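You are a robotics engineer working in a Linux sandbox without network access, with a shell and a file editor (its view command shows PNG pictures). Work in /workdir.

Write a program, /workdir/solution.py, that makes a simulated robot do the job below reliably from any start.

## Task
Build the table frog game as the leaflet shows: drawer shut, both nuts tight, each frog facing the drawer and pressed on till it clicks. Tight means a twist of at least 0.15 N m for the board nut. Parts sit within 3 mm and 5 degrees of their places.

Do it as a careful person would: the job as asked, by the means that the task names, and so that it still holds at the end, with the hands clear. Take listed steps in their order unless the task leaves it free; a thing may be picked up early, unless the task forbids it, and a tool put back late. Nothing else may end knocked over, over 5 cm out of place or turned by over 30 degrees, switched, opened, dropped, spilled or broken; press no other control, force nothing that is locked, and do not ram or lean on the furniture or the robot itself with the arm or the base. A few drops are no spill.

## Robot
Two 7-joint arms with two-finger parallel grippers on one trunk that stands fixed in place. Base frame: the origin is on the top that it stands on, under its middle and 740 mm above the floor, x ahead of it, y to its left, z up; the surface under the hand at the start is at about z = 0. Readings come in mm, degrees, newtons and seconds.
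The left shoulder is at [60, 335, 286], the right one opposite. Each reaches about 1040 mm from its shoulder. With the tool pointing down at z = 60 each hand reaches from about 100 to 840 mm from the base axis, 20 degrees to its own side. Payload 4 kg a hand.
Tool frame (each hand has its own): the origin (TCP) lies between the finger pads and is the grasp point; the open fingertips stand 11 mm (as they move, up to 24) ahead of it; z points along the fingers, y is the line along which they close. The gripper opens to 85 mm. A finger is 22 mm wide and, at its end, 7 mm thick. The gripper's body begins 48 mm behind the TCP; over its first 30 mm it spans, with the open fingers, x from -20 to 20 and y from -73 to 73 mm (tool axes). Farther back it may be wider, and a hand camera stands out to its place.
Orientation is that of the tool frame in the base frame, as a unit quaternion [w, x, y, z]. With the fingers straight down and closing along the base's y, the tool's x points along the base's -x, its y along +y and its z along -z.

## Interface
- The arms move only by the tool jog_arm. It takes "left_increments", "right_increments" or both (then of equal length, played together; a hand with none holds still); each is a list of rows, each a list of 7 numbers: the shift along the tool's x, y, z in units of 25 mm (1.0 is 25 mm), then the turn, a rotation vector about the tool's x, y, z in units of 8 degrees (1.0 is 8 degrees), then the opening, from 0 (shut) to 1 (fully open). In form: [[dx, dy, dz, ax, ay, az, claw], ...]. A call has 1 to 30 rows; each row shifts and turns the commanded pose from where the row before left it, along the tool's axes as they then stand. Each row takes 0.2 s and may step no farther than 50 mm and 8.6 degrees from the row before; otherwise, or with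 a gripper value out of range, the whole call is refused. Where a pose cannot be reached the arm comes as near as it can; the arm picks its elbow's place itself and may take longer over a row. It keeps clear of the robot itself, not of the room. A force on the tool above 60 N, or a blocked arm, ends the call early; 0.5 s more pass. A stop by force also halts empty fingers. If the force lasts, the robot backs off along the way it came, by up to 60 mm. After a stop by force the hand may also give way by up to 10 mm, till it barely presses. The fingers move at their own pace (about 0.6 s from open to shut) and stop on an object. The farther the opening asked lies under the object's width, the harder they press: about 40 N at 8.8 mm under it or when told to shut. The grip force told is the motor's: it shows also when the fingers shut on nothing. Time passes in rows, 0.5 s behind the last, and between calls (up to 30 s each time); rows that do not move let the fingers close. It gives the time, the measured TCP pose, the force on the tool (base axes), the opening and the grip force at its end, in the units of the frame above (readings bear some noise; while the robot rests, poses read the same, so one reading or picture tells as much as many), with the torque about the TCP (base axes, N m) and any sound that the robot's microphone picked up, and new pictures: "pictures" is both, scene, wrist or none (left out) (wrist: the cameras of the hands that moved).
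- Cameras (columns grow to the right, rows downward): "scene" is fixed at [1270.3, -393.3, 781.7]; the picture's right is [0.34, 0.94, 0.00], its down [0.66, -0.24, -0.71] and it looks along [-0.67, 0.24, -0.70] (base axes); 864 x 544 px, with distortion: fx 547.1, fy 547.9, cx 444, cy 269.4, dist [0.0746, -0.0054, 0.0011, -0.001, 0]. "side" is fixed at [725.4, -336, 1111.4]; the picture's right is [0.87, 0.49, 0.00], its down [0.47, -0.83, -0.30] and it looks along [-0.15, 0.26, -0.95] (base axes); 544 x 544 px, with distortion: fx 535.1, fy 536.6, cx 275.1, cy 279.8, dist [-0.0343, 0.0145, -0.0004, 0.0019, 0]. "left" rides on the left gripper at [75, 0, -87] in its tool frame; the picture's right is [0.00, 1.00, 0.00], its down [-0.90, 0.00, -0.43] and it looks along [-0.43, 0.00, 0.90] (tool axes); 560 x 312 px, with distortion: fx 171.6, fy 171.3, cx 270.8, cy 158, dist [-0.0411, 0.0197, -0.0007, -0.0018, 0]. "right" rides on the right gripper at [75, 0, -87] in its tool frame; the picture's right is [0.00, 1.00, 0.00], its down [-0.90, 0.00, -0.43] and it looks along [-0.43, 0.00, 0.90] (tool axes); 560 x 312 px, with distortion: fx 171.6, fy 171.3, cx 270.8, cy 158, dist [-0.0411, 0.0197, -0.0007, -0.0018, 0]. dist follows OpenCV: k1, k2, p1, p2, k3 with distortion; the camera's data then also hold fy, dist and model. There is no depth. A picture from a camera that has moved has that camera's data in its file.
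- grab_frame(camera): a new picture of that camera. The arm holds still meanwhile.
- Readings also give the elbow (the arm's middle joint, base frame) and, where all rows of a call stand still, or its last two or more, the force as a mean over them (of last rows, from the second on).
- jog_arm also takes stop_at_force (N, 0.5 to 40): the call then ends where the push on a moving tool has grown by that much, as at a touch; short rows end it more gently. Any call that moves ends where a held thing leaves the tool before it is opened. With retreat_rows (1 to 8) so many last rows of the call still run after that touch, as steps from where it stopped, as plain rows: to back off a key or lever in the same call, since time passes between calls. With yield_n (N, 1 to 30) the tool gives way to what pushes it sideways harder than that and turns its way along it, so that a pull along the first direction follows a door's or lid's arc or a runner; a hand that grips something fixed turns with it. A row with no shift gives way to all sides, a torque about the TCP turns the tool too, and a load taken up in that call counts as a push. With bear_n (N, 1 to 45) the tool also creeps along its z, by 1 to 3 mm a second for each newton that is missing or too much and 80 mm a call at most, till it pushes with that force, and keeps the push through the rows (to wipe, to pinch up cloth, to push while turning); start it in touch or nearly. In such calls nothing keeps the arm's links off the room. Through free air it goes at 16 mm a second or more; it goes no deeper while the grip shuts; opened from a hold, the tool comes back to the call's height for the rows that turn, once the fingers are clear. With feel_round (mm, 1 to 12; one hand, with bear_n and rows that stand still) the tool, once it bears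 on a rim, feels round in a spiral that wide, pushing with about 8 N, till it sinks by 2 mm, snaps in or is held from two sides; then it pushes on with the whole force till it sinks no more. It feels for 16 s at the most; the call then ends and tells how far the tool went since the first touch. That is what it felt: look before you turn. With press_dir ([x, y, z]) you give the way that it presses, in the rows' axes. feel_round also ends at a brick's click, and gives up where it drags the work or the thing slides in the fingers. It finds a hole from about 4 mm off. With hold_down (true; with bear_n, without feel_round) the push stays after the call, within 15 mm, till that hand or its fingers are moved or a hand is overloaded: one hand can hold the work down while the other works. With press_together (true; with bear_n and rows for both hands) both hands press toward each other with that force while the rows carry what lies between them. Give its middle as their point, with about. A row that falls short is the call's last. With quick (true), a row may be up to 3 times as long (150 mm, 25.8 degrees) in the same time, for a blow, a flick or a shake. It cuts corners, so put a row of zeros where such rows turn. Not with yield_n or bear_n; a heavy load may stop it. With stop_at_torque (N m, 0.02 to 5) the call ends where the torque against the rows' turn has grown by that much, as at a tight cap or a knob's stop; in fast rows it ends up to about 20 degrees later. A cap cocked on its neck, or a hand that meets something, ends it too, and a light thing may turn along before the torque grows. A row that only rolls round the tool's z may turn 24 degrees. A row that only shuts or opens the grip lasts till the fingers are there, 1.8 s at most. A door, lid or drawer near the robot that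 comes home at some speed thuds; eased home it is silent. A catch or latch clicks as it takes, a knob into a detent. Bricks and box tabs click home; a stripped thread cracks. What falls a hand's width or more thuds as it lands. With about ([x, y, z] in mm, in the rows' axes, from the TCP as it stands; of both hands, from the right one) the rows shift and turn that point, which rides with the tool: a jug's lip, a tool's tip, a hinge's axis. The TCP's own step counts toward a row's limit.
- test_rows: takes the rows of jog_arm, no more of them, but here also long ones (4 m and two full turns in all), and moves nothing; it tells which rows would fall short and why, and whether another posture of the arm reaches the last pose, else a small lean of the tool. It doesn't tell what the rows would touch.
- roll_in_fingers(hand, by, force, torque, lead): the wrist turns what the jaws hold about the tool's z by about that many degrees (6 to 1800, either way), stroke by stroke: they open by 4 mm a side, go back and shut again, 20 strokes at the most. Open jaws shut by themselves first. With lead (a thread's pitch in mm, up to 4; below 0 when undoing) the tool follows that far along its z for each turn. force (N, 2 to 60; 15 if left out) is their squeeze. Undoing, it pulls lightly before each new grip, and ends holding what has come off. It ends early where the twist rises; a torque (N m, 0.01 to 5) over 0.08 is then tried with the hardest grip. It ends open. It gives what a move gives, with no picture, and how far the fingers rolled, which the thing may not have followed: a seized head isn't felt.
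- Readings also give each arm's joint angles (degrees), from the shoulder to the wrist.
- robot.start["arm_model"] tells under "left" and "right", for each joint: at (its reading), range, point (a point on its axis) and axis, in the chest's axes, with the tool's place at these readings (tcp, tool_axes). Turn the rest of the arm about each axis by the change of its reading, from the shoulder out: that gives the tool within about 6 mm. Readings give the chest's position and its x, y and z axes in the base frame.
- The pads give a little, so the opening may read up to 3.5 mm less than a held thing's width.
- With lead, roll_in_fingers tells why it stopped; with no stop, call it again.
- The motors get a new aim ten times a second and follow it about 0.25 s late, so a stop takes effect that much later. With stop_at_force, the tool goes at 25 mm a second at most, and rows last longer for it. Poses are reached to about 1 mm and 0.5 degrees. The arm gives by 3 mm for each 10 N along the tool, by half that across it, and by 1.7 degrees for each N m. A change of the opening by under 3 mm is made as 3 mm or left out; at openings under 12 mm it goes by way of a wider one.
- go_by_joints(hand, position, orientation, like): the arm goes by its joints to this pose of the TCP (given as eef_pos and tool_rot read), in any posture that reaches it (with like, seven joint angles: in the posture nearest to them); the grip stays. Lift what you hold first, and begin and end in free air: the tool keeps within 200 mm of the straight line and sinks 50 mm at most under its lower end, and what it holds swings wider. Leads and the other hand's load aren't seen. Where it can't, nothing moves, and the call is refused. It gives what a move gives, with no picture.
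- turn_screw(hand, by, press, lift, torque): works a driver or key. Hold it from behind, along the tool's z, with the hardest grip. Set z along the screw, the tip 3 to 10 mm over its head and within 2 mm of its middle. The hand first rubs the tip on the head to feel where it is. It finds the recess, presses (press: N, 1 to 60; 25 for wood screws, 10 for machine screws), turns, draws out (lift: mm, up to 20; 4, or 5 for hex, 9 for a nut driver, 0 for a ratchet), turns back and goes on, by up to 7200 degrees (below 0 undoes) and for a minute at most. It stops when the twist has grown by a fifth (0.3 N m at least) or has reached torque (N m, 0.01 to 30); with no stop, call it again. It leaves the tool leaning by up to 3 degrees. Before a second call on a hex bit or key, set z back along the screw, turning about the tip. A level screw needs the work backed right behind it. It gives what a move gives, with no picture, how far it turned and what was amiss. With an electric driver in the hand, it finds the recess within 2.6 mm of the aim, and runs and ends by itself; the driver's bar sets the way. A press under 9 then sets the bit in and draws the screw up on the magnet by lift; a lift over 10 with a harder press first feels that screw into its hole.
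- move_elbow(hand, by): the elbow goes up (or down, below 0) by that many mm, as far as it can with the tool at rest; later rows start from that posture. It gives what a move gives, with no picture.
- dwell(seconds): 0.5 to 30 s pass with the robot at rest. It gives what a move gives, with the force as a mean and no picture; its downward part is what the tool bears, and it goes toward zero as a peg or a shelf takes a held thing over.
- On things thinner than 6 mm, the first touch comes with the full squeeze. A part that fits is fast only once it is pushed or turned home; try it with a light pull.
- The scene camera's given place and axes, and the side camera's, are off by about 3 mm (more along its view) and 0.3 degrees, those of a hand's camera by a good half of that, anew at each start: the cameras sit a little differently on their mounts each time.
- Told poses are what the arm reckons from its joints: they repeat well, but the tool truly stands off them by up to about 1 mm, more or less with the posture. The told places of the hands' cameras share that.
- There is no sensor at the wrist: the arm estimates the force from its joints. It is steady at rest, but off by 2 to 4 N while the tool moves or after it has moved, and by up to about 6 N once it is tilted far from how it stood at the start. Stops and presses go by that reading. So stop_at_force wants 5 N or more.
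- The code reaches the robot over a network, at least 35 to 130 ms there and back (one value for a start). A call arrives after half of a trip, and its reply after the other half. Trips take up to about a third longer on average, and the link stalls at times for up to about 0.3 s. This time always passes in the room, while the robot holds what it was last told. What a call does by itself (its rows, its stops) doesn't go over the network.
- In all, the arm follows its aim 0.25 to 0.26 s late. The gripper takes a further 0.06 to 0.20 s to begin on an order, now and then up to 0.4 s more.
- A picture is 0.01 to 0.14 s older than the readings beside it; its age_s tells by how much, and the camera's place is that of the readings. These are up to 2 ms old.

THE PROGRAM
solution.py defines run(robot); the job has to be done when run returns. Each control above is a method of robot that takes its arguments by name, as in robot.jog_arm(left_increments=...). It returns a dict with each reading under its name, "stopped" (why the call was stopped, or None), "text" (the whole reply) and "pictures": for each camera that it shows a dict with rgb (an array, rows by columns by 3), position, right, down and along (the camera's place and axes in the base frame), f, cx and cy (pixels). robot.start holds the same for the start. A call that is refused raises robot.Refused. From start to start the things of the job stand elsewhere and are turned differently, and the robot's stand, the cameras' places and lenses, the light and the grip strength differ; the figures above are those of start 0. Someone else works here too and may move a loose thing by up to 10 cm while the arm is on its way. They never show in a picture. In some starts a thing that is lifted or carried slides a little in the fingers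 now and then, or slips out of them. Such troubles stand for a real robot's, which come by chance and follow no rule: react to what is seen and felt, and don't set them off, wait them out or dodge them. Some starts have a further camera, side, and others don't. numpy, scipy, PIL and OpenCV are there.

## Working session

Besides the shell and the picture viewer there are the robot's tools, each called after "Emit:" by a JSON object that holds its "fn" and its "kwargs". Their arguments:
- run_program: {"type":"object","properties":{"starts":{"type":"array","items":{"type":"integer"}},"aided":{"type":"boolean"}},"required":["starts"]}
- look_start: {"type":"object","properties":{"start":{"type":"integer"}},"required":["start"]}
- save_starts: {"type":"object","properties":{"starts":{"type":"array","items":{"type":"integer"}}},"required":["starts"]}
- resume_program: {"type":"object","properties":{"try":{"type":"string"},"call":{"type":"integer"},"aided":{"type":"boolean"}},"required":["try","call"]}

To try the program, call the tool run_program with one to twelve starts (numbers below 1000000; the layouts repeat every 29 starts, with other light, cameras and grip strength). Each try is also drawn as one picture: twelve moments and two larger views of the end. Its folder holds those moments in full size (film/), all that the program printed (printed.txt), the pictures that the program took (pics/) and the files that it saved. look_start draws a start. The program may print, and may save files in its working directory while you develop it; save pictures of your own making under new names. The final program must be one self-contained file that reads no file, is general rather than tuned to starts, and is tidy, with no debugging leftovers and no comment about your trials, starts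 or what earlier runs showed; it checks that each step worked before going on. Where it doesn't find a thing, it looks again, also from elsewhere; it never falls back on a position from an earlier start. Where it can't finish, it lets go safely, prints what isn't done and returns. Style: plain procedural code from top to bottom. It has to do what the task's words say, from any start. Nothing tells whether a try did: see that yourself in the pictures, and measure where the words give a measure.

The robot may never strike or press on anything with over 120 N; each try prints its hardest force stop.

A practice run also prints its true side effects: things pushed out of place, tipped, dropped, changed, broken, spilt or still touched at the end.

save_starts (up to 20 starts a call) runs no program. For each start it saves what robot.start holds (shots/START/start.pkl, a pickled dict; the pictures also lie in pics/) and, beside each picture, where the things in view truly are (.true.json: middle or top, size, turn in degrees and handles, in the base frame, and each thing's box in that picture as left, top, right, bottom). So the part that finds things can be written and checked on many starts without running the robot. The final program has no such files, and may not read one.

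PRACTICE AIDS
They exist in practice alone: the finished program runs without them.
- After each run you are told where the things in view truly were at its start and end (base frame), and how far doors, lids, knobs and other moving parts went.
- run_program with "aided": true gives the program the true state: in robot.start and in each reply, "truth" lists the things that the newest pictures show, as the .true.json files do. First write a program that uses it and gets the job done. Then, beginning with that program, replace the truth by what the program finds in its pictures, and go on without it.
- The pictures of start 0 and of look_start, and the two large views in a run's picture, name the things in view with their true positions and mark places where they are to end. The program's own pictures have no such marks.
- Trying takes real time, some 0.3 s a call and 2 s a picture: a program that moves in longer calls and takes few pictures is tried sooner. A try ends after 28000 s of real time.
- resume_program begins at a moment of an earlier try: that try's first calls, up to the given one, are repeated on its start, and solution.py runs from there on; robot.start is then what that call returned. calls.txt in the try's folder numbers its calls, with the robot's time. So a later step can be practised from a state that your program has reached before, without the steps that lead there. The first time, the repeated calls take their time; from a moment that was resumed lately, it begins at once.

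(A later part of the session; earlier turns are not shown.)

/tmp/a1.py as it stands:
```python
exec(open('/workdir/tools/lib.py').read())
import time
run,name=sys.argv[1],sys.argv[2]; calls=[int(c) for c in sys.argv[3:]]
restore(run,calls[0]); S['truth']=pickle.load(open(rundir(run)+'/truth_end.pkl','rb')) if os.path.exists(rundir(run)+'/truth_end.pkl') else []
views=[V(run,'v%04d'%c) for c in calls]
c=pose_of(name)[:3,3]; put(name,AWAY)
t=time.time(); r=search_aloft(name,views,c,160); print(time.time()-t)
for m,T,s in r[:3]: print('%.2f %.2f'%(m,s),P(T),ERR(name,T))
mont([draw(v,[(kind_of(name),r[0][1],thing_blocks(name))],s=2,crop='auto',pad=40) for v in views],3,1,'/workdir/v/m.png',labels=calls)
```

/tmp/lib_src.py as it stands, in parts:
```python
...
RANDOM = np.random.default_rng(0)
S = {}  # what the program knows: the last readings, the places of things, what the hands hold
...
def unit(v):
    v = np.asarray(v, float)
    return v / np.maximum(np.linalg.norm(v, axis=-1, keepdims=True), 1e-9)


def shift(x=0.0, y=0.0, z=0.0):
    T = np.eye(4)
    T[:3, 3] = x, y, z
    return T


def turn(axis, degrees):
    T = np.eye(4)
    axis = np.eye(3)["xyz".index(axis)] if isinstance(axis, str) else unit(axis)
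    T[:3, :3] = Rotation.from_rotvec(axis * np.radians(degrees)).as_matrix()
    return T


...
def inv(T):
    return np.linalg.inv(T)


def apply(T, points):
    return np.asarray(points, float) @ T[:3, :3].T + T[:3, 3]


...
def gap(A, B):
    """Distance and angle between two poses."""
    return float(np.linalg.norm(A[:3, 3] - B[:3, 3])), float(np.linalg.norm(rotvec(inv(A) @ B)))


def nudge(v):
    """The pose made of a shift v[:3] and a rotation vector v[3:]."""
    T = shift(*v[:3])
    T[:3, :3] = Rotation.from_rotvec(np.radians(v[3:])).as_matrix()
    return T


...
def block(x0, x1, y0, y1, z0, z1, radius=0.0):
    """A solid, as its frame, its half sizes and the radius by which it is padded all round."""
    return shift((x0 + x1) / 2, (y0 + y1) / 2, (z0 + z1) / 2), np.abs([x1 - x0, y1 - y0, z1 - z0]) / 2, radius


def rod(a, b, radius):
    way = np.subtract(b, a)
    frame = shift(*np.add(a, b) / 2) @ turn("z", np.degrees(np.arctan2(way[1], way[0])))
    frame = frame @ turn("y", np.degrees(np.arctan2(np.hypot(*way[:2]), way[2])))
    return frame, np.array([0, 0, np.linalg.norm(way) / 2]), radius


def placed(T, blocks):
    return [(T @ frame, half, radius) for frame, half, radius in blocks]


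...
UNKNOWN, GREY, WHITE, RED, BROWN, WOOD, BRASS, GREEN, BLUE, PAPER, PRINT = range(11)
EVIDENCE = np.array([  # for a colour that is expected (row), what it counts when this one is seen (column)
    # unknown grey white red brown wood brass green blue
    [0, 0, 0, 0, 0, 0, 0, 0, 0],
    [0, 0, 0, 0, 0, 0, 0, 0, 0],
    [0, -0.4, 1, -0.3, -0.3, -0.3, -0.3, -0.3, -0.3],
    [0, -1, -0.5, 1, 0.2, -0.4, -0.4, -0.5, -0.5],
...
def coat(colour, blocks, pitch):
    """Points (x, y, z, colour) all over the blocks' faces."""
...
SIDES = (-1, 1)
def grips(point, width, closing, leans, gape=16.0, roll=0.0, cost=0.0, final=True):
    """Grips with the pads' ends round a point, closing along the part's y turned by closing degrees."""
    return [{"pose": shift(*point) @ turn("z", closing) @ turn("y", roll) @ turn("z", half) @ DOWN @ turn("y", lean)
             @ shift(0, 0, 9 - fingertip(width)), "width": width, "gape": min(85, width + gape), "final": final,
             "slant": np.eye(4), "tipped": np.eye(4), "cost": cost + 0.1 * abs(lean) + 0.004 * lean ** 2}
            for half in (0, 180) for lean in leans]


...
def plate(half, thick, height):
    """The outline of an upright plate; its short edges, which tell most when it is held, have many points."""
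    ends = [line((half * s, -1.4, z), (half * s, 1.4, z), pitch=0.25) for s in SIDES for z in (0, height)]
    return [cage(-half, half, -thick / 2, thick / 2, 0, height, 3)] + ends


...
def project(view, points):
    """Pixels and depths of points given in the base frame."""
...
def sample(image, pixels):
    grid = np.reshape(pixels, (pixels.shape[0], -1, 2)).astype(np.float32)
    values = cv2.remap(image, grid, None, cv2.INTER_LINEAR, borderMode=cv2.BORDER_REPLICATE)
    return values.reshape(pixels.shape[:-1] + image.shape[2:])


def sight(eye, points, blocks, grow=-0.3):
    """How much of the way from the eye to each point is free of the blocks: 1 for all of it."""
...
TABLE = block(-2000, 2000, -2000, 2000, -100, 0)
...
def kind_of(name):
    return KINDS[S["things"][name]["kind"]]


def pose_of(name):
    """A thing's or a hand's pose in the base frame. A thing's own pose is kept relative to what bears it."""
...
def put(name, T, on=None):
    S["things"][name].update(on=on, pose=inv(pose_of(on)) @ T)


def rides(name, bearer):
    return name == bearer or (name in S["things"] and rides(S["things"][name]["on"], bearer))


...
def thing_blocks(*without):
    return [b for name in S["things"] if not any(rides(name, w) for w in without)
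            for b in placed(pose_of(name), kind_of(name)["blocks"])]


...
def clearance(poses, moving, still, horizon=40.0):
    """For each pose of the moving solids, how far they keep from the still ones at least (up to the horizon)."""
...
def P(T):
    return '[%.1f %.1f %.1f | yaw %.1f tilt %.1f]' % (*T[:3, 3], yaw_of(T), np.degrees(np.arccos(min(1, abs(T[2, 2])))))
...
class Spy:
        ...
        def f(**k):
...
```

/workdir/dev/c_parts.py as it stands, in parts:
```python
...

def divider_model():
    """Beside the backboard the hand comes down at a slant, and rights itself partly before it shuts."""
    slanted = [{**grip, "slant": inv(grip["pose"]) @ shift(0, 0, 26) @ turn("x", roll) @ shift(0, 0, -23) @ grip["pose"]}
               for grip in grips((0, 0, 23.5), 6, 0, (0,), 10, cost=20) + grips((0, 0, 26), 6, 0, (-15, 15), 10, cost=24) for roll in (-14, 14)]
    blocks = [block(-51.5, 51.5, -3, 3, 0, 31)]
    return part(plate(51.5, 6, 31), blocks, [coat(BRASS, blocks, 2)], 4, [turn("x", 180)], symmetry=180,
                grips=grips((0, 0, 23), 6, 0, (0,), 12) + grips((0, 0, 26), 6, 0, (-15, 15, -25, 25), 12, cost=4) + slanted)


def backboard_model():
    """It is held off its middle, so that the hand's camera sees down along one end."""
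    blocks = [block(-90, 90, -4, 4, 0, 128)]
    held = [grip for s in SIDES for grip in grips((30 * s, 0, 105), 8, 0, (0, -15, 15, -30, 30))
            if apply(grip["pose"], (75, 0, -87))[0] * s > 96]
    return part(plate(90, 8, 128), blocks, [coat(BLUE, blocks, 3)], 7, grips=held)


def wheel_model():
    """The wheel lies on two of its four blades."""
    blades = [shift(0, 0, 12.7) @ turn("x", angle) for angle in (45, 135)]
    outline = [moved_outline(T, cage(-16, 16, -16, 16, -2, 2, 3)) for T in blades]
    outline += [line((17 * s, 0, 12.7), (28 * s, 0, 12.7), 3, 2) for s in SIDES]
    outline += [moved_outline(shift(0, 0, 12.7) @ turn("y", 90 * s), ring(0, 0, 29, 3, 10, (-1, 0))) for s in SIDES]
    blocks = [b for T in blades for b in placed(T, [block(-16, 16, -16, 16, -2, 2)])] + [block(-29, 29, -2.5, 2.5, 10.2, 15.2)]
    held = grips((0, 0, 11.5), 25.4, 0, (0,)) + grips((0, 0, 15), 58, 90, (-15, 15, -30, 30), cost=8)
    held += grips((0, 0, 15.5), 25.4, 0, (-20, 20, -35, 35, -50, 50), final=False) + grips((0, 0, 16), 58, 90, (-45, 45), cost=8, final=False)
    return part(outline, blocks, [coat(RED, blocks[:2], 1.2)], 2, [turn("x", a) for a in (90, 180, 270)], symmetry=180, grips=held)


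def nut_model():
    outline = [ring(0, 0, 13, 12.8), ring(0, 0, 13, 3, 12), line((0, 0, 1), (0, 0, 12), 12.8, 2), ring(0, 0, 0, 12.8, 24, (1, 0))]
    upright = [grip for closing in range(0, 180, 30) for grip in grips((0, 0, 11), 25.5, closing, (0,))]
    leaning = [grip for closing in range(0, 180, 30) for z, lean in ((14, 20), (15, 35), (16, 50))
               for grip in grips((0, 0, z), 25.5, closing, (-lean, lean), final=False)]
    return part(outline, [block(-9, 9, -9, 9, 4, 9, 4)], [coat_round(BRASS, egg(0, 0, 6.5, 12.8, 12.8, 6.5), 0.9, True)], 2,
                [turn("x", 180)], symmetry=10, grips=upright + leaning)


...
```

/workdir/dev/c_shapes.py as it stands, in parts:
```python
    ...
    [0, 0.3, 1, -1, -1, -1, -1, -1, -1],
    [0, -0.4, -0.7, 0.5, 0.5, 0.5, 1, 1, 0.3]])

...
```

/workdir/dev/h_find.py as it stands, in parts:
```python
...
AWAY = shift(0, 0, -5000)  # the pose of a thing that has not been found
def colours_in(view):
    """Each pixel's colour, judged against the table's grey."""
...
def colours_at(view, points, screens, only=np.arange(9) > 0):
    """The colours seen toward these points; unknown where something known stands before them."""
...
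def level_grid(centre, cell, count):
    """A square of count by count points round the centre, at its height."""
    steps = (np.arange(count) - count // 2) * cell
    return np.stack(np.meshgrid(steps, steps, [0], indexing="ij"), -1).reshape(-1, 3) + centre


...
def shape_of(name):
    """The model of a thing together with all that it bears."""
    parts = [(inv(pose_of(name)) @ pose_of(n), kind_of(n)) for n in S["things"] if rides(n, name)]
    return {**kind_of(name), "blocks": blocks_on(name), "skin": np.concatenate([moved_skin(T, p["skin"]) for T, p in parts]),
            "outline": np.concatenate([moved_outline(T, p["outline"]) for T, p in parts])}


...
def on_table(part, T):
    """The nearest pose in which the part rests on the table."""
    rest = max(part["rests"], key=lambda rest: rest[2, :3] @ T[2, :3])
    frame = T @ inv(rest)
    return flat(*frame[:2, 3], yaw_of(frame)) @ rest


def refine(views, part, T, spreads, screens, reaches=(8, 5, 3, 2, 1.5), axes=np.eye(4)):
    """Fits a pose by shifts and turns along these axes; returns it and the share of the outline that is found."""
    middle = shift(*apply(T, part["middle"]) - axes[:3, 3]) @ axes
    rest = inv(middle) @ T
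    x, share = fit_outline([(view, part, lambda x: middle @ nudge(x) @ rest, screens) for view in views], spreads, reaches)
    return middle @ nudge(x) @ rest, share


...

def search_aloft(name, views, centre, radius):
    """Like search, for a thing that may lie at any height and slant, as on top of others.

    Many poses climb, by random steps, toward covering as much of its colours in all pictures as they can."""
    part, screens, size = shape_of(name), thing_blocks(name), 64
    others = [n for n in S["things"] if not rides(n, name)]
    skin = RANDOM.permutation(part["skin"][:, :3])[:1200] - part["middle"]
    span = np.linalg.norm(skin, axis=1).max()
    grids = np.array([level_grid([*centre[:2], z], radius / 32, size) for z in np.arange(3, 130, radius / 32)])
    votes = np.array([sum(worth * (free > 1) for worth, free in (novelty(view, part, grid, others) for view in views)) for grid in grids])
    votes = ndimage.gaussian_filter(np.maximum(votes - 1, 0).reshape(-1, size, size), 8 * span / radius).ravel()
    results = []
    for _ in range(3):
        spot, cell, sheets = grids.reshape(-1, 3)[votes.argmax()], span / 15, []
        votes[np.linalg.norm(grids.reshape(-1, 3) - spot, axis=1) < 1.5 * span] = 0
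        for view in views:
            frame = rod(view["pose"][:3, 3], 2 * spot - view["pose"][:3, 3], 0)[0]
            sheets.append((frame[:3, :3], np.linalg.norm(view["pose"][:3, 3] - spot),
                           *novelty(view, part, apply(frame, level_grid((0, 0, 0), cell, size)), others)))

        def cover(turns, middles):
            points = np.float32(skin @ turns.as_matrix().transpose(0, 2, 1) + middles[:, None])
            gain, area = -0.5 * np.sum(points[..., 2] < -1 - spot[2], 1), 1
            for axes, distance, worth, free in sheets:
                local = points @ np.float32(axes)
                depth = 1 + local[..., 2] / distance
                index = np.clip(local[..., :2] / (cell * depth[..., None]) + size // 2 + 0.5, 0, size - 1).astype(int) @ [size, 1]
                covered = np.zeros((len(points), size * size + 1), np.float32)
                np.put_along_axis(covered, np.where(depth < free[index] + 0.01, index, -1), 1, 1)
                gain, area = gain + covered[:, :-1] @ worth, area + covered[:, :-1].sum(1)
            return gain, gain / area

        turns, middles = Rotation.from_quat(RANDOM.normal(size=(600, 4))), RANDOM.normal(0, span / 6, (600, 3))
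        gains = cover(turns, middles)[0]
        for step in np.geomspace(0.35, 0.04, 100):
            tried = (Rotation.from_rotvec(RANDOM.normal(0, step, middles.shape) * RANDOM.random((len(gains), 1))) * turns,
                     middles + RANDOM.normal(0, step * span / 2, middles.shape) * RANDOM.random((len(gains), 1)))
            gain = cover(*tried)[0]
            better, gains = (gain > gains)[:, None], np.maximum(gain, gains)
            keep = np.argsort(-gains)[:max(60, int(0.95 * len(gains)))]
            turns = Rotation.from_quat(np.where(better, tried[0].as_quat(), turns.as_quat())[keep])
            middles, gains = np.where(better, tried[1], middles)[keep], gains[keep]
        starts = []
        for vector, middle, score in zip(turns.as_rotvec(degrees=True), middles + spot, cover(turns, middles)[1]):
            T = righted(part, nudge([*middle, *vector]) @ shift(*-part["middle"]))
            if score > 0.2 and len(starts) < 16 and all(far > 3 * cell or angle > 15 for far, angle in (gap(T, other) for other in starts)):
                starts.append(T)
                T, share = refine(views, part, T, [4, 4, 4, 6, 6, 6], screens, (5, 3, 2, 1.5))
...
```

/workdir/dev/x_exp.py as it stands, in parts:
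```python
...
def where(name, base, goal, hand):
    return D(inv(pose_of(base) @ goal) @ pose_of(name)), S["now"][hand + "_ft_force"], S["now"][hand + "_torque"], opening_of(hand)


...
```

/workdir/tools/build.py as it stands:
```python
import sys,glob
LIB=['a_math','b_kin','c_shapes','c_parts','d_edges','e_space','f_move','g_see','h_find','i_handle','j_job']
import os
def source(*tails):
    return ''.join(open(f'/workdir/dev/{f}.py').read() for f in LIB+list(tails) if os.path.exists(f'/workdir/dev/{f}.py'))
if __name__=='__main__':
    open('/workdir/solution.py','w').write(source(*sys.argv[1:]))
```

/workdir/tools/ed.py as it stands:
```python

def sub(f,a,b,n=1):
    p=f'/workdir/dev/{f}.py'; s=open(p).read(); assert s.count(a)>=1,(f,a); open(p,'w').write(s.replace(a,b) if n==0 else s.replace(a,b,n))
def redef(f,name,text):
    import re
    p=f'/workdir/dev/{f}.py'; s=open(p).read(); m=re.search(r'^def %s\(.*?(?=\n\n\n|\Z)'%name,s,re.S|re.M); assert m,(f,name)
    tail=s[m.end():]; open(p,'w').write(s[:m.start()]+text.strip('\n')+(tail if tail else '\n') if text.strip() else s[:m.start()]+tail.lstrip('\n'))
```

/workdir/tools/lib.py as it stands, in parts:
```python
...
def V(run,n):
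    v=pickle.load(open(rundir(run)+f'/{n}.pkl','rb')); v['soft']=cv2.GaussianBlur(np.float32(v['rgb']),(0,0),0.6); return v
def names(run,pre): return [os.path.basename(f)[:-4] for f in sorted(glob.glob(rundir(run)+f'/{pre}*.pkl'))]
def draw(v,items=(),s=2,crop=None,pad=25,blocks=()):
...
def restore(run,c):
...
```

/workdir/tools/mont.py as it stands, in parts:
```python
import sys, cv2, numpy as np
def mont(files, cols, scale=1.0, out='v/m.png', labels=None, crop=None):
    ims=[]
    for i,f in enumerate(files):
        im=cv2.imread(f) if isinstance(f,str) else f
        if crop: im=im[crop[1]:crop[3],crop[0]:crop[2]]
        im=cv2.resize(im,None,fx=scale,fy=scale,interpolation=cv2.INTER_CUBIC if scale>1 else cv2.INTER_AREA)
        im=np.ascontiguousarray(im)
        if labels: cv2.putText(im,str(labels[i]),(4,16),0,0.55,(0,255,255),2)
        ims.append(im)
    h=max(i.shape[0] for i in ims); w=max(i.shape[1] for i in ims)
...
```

View /workdir/v/m.png

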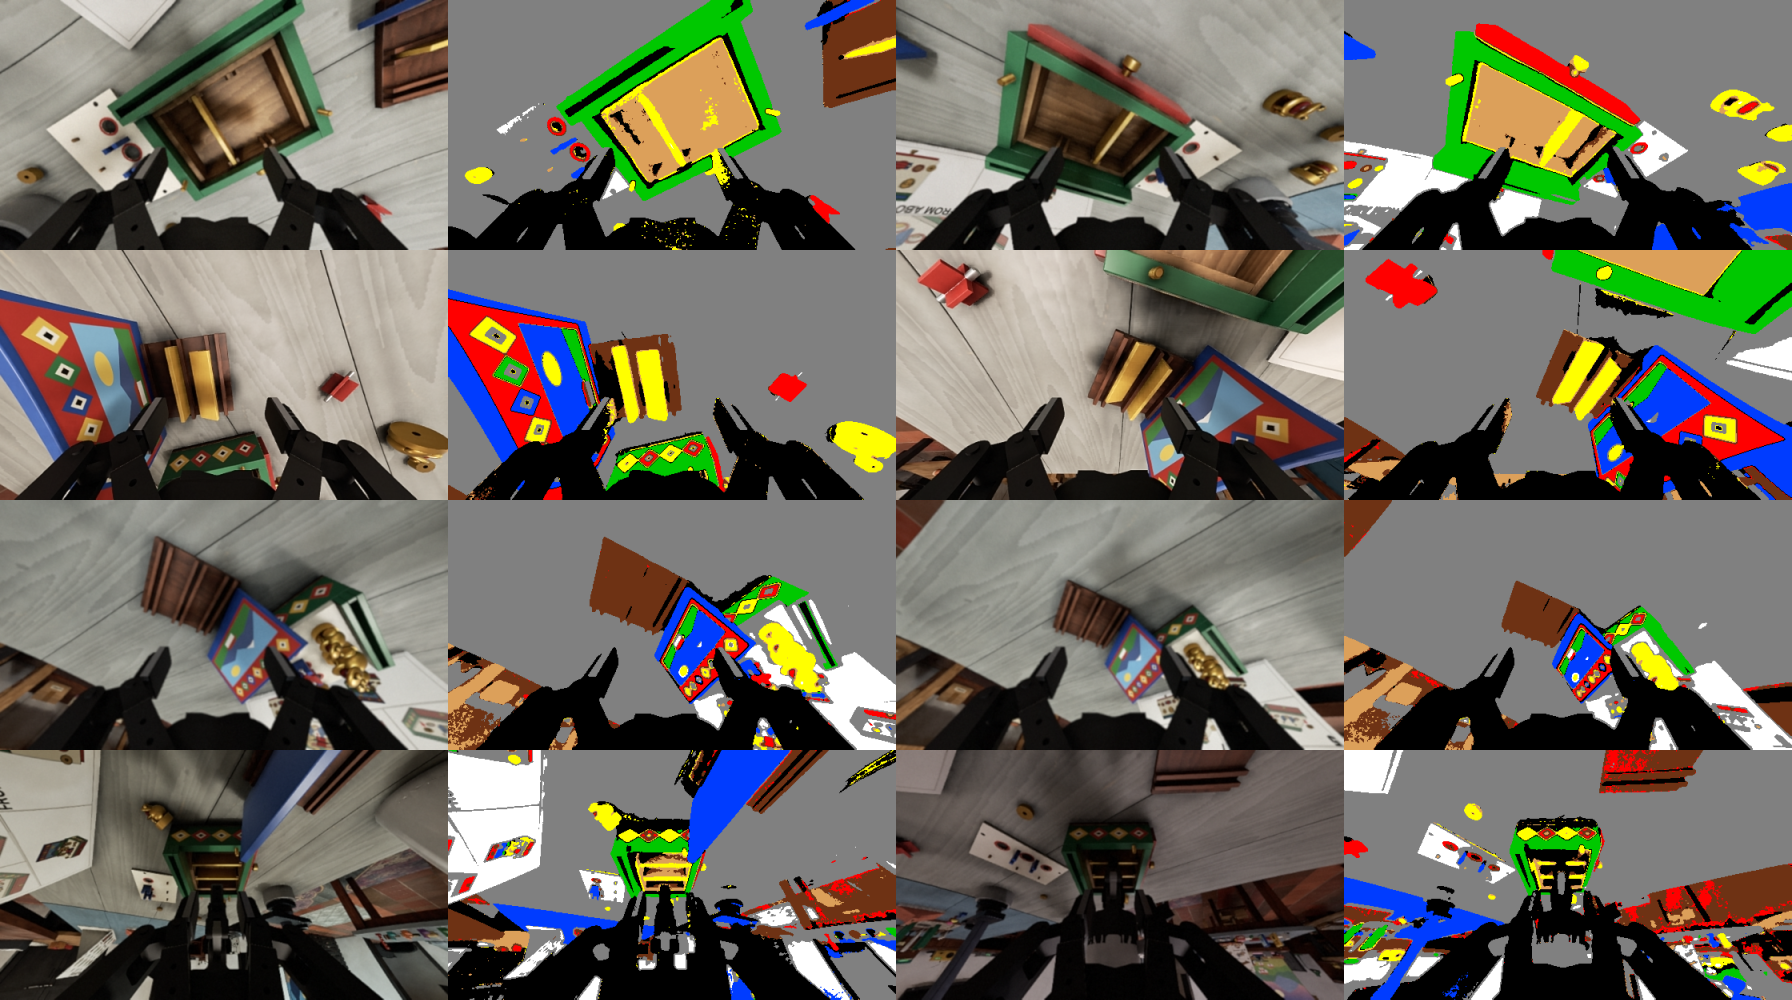

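```bash
cd /workdir && cat > /tmp/a3.py <<'EOF'
exec(open('/workdir/tools/lib.py').read())
pal=np.array([[0,0,0],[128,128,128],[255,255,255],[0,0,255],[20,50,110],[90,160,220],[0,255,255],[0,200,0],[255,60,0]],np.uint8)
ims=[]
for run in ('23_1','22_7','22_20'):
    best=None
    cs=[int(n[1:]) for n in names(run,'v0')][-14:]
    for c in cs:
        v=V(run,'v%04d'%c); T=v['poses']['backboard']; e=apply(inv(T),v['pose'][:3,3])-[0,0,64]
        s=-e[1]/np.linalg.norm(e)**2
        if best is None or s>best[0]: best=(s,c)
    v=restore(run,best[1]); T=pose_of('backboard')
    g=np.stack(np.meshgrid(np.arange(-95,95,.5),[-4],np.arange(133,-5,-.5),indexing='ij'),-1)[:,0].transpose(1,0,2)
    px=project(v,apply(T,g))[0]
    ims.append(sample(v['rgb'],px)[...,::-1].copy()); ims.append(pal[cv2.remap(colours_in(v).astype(np.uint8),px.astype(np.float32),None,cv2.INTER_NEAREST)])
mont(ims,4,1,'/workdir/v/m.png')
EOF
python3 /tmp/a3.py; grep -c . runs/02[123]_*/log.txt | wc -l; for f in runs/02[123]_*/log.txt; do awk '/fetch drawer/{d=1} /checkpoint drawer/{d=0} d&&/slid|felt/{printf "%s ", $3 $5}' $f; echo -n " | "; done
```

```text
20
 |  |  |  |  |  | slid-87.84 felt-6.72 slid0.34  | slid0.16  | slid-0.36  | slid1.80  | slid1.63  | slid2.24  | slid-82.14 slid2.62  | slid-88.22 felt-9.32 slid0.86  | slid-0.26  |  | slid0.89  | slid0.43  |  | slid-86.55 felt-45.33 slid-41.79 slid-97.31 slid2.80  | 
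```

View /workdir/v/m.png

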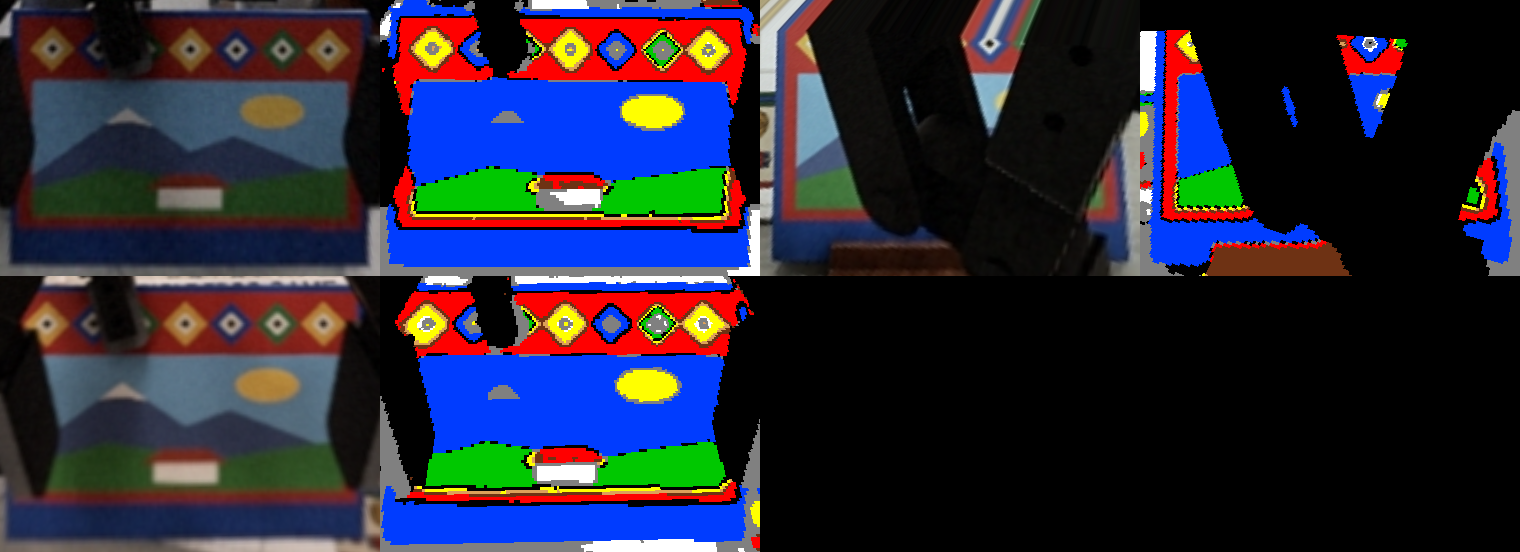

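```bash
cd /workdir && cat > /tmp/e3.py <<'EOF'
exec(open('/workdir/tools/ed.py').read())
# ---- parts
redef('c_parts','part','''
def turned(T, ways):
    return [{**grip, "pose": T @ grip["pose"]} for grip in ways]


def part(outline, blocks, skin, cell, rolls=(0,), ends=(0,), **more):
    """A part's edges, solids and coloured surface; cell is the grain with which it is searched for.

    It has the same shape when it is rolled about its x, or turned about its z, by any of these angles."""
    skin = np.concatenate(skin)
    middle, colours = (skin[:, :3].min(0) + skin[:, :3].max(0)) / 2, skin[:, 3].astype(int)
    return {"outline": np.concatenate(outline), "blocks": blocks, "skin": skin, "cell": cell, "middle": middle,
            "colour": np.bincount(colours, np.where(colours == BROWN, 1e-3, 1)).argmax(), "palette": EVIDENCE[np.unique(colours)].max(0),
            "flips": [shift(*middle) @ turn("z", end) @ turn("x", roll) @ shift(*-middle) for end in ends for roll in rolls],
            "rests": [np.eye(4)], "symmetry": 360, "round": False, **more}
''')
redef('c_parts','divider_model','''
def divider_model():
    """Beside the backboard the hand comes down at a slant, and rights itself partly before it shuts."""
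    held = [{**grip, "slant": inv(grip["pose"]) @ shift(0, 0, 26) @ turn("x", roll) @ shift(0, 0, -23) @ grip["pose"]}
            for grip in grips((0, 0, 23.5), 6, 0, (0,), 10, cost=20) + grips((0, 0, 26), 6, 0, (-15, 15), 10, cost=24) for roll in (-14, 14)]
    held += grips((0, 0, 23), 6, 0, (0,), 12) + grips((0, 0, 26), 6, 0, (-15, 15, -25, 25), 12, cost=4)
    rests = [np.eye(4)]
    for s in SIDES:
        rests += [shift(0, 0, 3) @ turn("x", 90 * s) @ shift(0, 0, -15.5)]
        held += grips((24 * s, 0, 23), 6, 0, (0,), 12, cost=60)
        held += [grip for roll in (25, 55, 90, 125) for grip in grips((42 * s, 0, 24 - roll / 11), 6, 0, (0,), 12, roll * s, 10, False)]
        for x in (-38, -19, 0, 19, 38):  # by its edges, when it lies on a face
            held += turned(inv(rests[-1]), grips((x, 0, 9.7), 31, 0, (0,), 12, 0, 10, False) + grips((x, 0, 13.6), 31, 0, (-25, 25), 12, 0, 15, False))
    blocks = [block(-51.5, 51.5, -3, 3, 0, 31)]
    return part(plate(51.5, 6, 31), blocks, [coat(BRASS, blocks, 2)], 4, (0, 180), (0, 180), symmetry=180, rests=rests, grips=held)
''')
redef('c_parts','backboard_model','''
def backboard_model():
    """It is held off its middle, so that the hand's camera sees down along one end."""
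    blocks = [block(-90, 90, -4, 4, 0, 128)]
    held = [grip for s in SIDES for grip in grips((30 * s, 0, 105), 8, 0, (0, -15, 15, -30, 30))
            if apply(grip["pose"], (75, 0, -87))[0] * s > 96]
    rests = [np.eye(4)]
    for s in SIDES:
        rests += [shift(0, 0, 4) @ turn("x", 90 * s) @ shift(0, 0, -64)]
        for x, z, roll in [(x, 64 + 50 * s, 90 - 90 * s) for x in (-70, -35, 0, 35, 70)] + [(76 * s, z, 90 * s) for z in (20, 64, 108)]:
            held += grips((x, 0, z), 8, 0, (0, -30, 30), 16, roll, 10, False)
    skin = coat(BLUE, blocks, 3)
    x, y, z = skin[:, :3].T
    for colour, spot in ((RED, np.abs(z - 108) < 16), (GREEN, np.abs(z - 36) < 10), (BRASS, np.hypot(x / 2 - 20, z - 77) < 8)):
        skin[spot & (y < -3) & (np.abs(x) < 82), 3] = colour
    return part(plate(90, 8, 128), blocks, [skin], 7, (0, 180), (0, 180), rests=rests, grips=held)
''')
sub('c_parts','2, [turn("x", a) for a in (90, 180, 270)], symmetry','2, (0, 90, 180, 270), (0, 180), symmetry')
sub('c_parts','[turn("x", 180)], symmetry=10','(0, 180), symmetry=10')
sub('c_shapes','0.5, 0.5, 0.5, 1, 1, 0.3]]','0.5, 0.5, 0.5, 1, 1, 0.4]]')
# ---- finding
redef('h_find','novelty','''
def novelty(view, name, points):
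    """Toward each point: how much the colour seen speaks for a thing, and how far the sight is free (1: to the point).

    A colour that the known thing behind it would show as well counts for nothing."""
    eye, others = view["pose"][:3, 3], [n for n in S["things"] if not rides(n, name)]
    free = np.array([sight(eye, eye + 3 * (points - eye), blocks, 0.5)
                     for blocks in [view["screens"]] + [placed(pose_of(n), kind_of(n)["blocks"]) for n in others]])
    palettes = np.array([np.ones(9)] + [kind_of(n)["palette"] for n in others])
    seen = colours_at(view, points, [], np.zeros(9, bool))[0]
    explained = (free.min(0) < 1) & (palettes[free.argmin(0), seen] >= 0.4)
    return np.where(kind_of(name)["palette"][seen] == 1, ~explained, -0.7) * (seen != UNKNOWN), 3 * free.min(0)


def cover(sheets, skin, cell, spot, turns, middles):
    """For each pose of the skin about the spot: the worth of all that it covers in the sheets, and that per cell."""
    points = np.float32(skin @ turns.as_matrix().transpose(0, 2, 1) + middles[:, None])
    gain, area = -0.5 * np.sum(points[..., 2] < -1 - spot[2], 1), 1
    for axes, distance, worth, free in sheets:
        local = points @ np.float32(axes)
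        depth = 1 + local[..., 2] / distance
        index = np.clip(local[..., :2] / (cell * depth[..., None]) + 32.5, 0, 63).astype(int) @ [64, 1]
        covered = np.zeros((len(points), 64 * 64 + 1), np.float32)
        np.put_along_axis(covered, np.where(depth < free[index] + 0.01, index, -1), 1, 1)
        gain, area = gain + covered[:, :-1] @ worth, area + covered[:, :-1].sum(1)
    return gain, gain / area


def climb(name, views, spot):
    """Poses near the spot that have climbed, by random steps, to cover a thing's colours in all views; the best first."""
    part, sheets = kind_of(name), []
    skin = RANDOM.permutation(part["skin"][:, :3])[:1200] - part["middle"]
    span = np.linalg.norm(skin, axis=1).max()
    for view in views:
        eye = view["pose"][:3, 3]
        frame = rod(eye, 2 * spot - eye, 0)[0]
        sheets.append((frame[:3, :3], np.linalg.norm(eye - spot), *novelty(view, name, apply(frame, level_grid((0, 0, 0), span / 15, 64)))))
    turns, middles = Rotation.from_quat(RANDOM.normal(size=(600, 4))), RANDOM.normal(0, span / 6, (600, 3))
    gains = np.full(600, -np.inf)
    for step in np.geomspace(0.35, 0.04, 100):
        spin, slide = RANDOM.normal(0, step, (2, len(gains), 3)) * RANDOM.random((2, len(gains), 1))
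        tried = Rotation.from_rotvec(spin) * turns, middles + slide * span / 2
        gain = cover(sheets, skin, span / 15, spot, *tried)[0]
        better, gains = (gain > gains)[:, None], np.maximum(gain, gains)
        keep = np.argsort(-gains)[:max(60, int(0.95 * len(gains)))]
        turns = Rotation.from_quat(np.where(better, tried[0].as_quat(), turns.as_quat())[keep])
        middles, gains = np.where(better, tried[1], middles)[keep], gains[keep]
    return [(score, nudge([*middle, *vector]) @ shift(*-part["middle"])) for score, middle, vector
            in zip(cover(sheets, skin, span / 15, spot, turns, middles)[1], middles + spot, turns.as_rotvec(degrees=True))]
''')
redef('h_find','search_aloft','''
def search_aloft(name, views, centre, radius):
    """Like search, for a thing that may lie at any height and slant, as on top of others."""
    part, screens = shape_of(name), thing_blocks(name)
    span = np.linalg.norm(part["skin"][:, :3] - part["middle"], axis=1).max()
    grids = np.array([level_grid([*centre[:2], z], radius / 32, 64) for z in np.arange(3, 130, radius / 32)])
    votes = np.array([sum(worth * (free > 1) for worth, free in (novelty(view, name, grid) for view in views)) for grid in grids])
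    votes = ndimage.gaussian_filter(np.maximum(votes - 1, 0).reshape(-1, 64, 64), min(8 * span / radius, 3)).ravel()
    spots, results, least = grids.reshape(-1, 3), [], 0.2 * votes.max()
    fit = lambda T: refine(views, part, T, [4, 4, 4, 6, 6, 6], screens, (5, 3, 2, 1.5))
    for _ in range(3):
        spot, starts = spots[votes.argmax()], []
        for score, T in climb(name, views, spot) if votes.max() > least else []:
            if score > 0.25 and len(starts) < 12 and all(far > span / 5 or angle > 15 for far, angle in (
                    gap(T @ flip, start) for _, start in starts for flip in part["flips"])):
                starts.append((score, T))
        fits = sorted(((score, *fit(T)) for score, T in starts), key=lambda f: -0.5 * f[0] - f[2])
        if part["round"]:
            fits += [(score, *fit(T @ turn("z", spun))) for score, T, _ in fits[:2] for spun in range(30, 360, 30)]
        results += [(0.5 * score + share, max((T @ flip for flip in part["flips"]), key=lambda T: T[2, 2]), share)
                    for score, T, share in fits if -8 < clearance(T, part["blocks"], screens + [TABLE])[0] < 6]
        votes[np.linalg.norm(spots - spot, axis=1) < 1.5 * span] = 0
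    return sorted(results, key=lambda f: -f[0])


def facing(views, name, T):
    """The backboard has the same shape in four poses: takes the one that its paint shows, if it shows another."""
    part, screens = kind_of(name), thing_blocks(name)

    def shown(T):
        scores = [0]
        for view in views:
            side = unit(apply(inv(T), view["pose"][:3, 3]) - part["middle"])[1]
            face = part["skin"][part["skin"][:, 1] * np.sign(side) > 3]
            seen = colours_at(view, apply(T, face[:, :3]), screens)[0]
            scores.append(EVIDENCE[face[:, 3].astype(int), seen].mean() * (abs(side) > 0.3))
        return max(scores)

    return max((T @ flip for flip in part["flips"]), key=lambda U: shown(U) + 0.1 * np.allclose(U, T)) if name == "backboard" else T
''')
redef('h_find','righted','')
sub('h_find','def refine(views','''def settled(part, T):
    """The pose in which the part rests on the table if T is near one, else T itself."""
    far, angle = gap(T @ shift(*part["middle"]), on_table(part, T) @ shift(*part["middle"]))
    return on_table(part, T) if far < 4 and angle < (5 if part["cell"] > 3 else 14) else T


def refine(views''')
EOF
python3 /tmp/e3.py; python3 /tmp/a1.py 23_0 "divider 1" 173 175 | tail -30;  python3 /tmp/a1.py 23_2 "divider 1" 195 197 | tail -24; python3 /tmp/a1.py 23_5 "backboard" 547 550 552 554 | tail -24; grep -n "backboard\|holder" runs/023_start6/log.txt | sed -n 12,24p | cut -c1-150
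```

```text
2.072089672088623
1.33 0.88 [670.3 47.0 11.1 | yaw -22.5 tilt 57.9] ERR -0.8 -0.2 -0.7 y-0.5 t-61.1
1.02 0.71 [660.6 22.6 19.5 | yaw -23.6 tilt 76.5] ERR! 0.5 1.5 3.2 y-1.6 t-42.5
0.93 0.56 [670.1 47.0 12.5 | yaw -22.5 tilt 70.1] ERR -1.5 -1.4 -2.3 y-0.5 t-48.9
2.4617652893066406
1.44 0.97 [371.2 -9.8 15.5 | yaw 91.3 tilt 8.3] ERR! -2.6 -2.1 -1.2 y1.3 t8.3
1.17 0.79 [375.9 -3.6 17.8 | yaw 89.1 tilt 8.0] ERR -0.1 1.3 1.1 y-0.9 t8.0
0.82 0.49 [373.5 12.3 36.8 | yaw 84.7 tilt 31.3] ERR! 0.1 11.7 18.0 y-5.3 t31.3
7.904296398162842
0.69 0.41 [674.1 -96.6 0.4 | yaw -138.5 tilt 36.8] 
0.67 0.41 [666.9 -108.4 17.0 | yaw -135.1 tilt 36.6] 
0.52 0.29 [667.6 -105.2 22.7 | yaw -139.6 tilt 22.1] 
376:1585.2 c549   locate backboard 0.48 [0.86 -1.75 1.59 | -9.57 0.07 -0.07]  2 ERR! 11.9 2.8 0.3 y0.2 t0.7
377:1585.2 c549   locate holder 0.54 [0.10 -0.14 -0.33 | 0.03 -0.03 -0.05]  1 ERR -0.0 -0.9 -0.6 y0.2 t0.2
378:1585.2 c549   locate backboard 0.70 [0.63 -1.88 0.34 | -9.62 -0.12 -0.01]  1 ERR! 12.1 3.1 -1.3 y0.2 t0.7
379:1585.2 c549 fetch backboard 10 8 ['21', '22', '24']
380:1585.2 c549 pick backboard ('backboard', 'right', 1) 21 [220.0 -62.5 9.6 | yaw -164.8 tilt 9.7] [258.7 -73.0 127.7 | yaw 17.8 tilt 18.0]
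381:1598.6 c552   locate holder 0.80 [0.08 0.42 0.37 | 0.06 0.14 0.13]  1 ERR 0.0 -1.3 -0.2 y0.3 t0.0
382:1598.6 c552   locate backboard 0.48 [-1.17 0.50 0.06 | 0.22 0.22 0.03]  1 ERR! 13.0 2.7 -0.8 y0.3 t0.4
383:1598.6 c552 TROUBLE backboard the backboard isn't where it was
384:1612.3 c558   locate holder 0.69 [-0.12 -0.02 0.19 | -0.03 0.06 -0.12]  2 ERR 0.1 -1.3 -0.1 y0.2 t0.1
385:1612.3 c558   locate backboard 0.43 [-0.19 0.38 0.67 | 0.36 -0.19 0.01]  2 ERR! 12.4 2.7 -0.0 y0.2 t0.3
386:1612.3 c558   locate holder 0.69 [-0.01 0.00 0.01 | 0.00 0.00 0.00]  2 ERR 0.1 -1.3 -0.0 y0.2 t0.1
387:1612.3 c558   locate backboard 0.38 [1.40 2.15 -0.50 | 0.83 -0.74 -0.47]  2 ERR! 11.8 1.5 -1.4 y-0.1 t-0.1
388:1612.3 c558   locate holder 0.64 [0.05 0.10 -0.09 | 0.07 -0.03 -0.06]  1 ERR 0.1 -1.4 -0.1 y0.1 t0.0
```

```bash
cd /workdir && python3 - <<'EOF'
exec(open('/workdir/tools/ed.py').read())
sub('h_find','        return max(scores)\n','        return sum(scores)\n')
EOF
cat > /tmp/a4.py <<'EOF'
exec(open('/workdir/tools/lib.py').read())
run,name=sys.argv[1],sys.argv[2]; calls=[int(c) for c in sys.argv[3:]]
restore(run,calls[0])
views=[V(run,'v%04d'%c) for c in calls]
c=pose_of(name)[:3,3]; put(name,AWAY)
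_c=climb
def climb(name,views,spot):
    r=_c(name,views,spot); print(spot,[( '%.2f'%s,P(T)) for s,T in r[:2]])
    for s,T in r[:3]:
        T,sh=refine(views,kind_of(name),T,[4,4,4,6,6,6],thing_blocks(name),(5,3,2,1.5)); print('   ',P(T),sh,clearance(T,kind_of(name)['blocks'],thing_blocks(name)+[TABLE]))
    return r
r=search_aloft(name,views,c,160)
ims=[draw(v,[(kind_of(name),r[0][1],thing_blocks(name))],s=1.5) for v in views]
mont(ims,2,1,'/workdir/v/m.png',labels=calls)
EOF
python3 /tmp/a4.py 23_5 "backboard" 547 550 552 554
```

```text
[685.22 -12.23   3.  ] [('0.64', '[618.9 -35.5 98.2 | yaw -138.3 tilt 41.5]'), ('0.63', '[626.8 -37.6 104.1 | yaw -139.0 tilt 37.7]')]
    [620.5 -32.2 97.7 | yaw -138.4 tilt 41.2] 0.5951276102088167 [-9.87]
    [626.9 -39.2 106.4 | yaw -138.2 tilt 35.8] 0.6615384615384616 [-3.65]
    [670.9 -100.4 4.5 | yaw -138.2 tilt 40.2] 0.5720930232558139 [-4.54]
[ 640.22 -112.23  128.  ] [('0.58', '[674.8 -98.8 2.7 | yaw -137.6 tilt 40.5]'), ('0.57', '[623.4 -45.8 109.9 | yaw 41.7 tilt 33.9]')]
    [674.1 -96.6 0.4 | yaw -138.5 tilt 36.8] 0.40512820512820513 [-5.97]
    [625.0 -40.0 105.5 | yaw 40.9 tilt 36.0] 0.3282051282051282 [-2.31]
    [621.1 -43.5 107.2 | yaw -138.7 tilt 36.1] 0.5043478260869565 [-2.63]
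```

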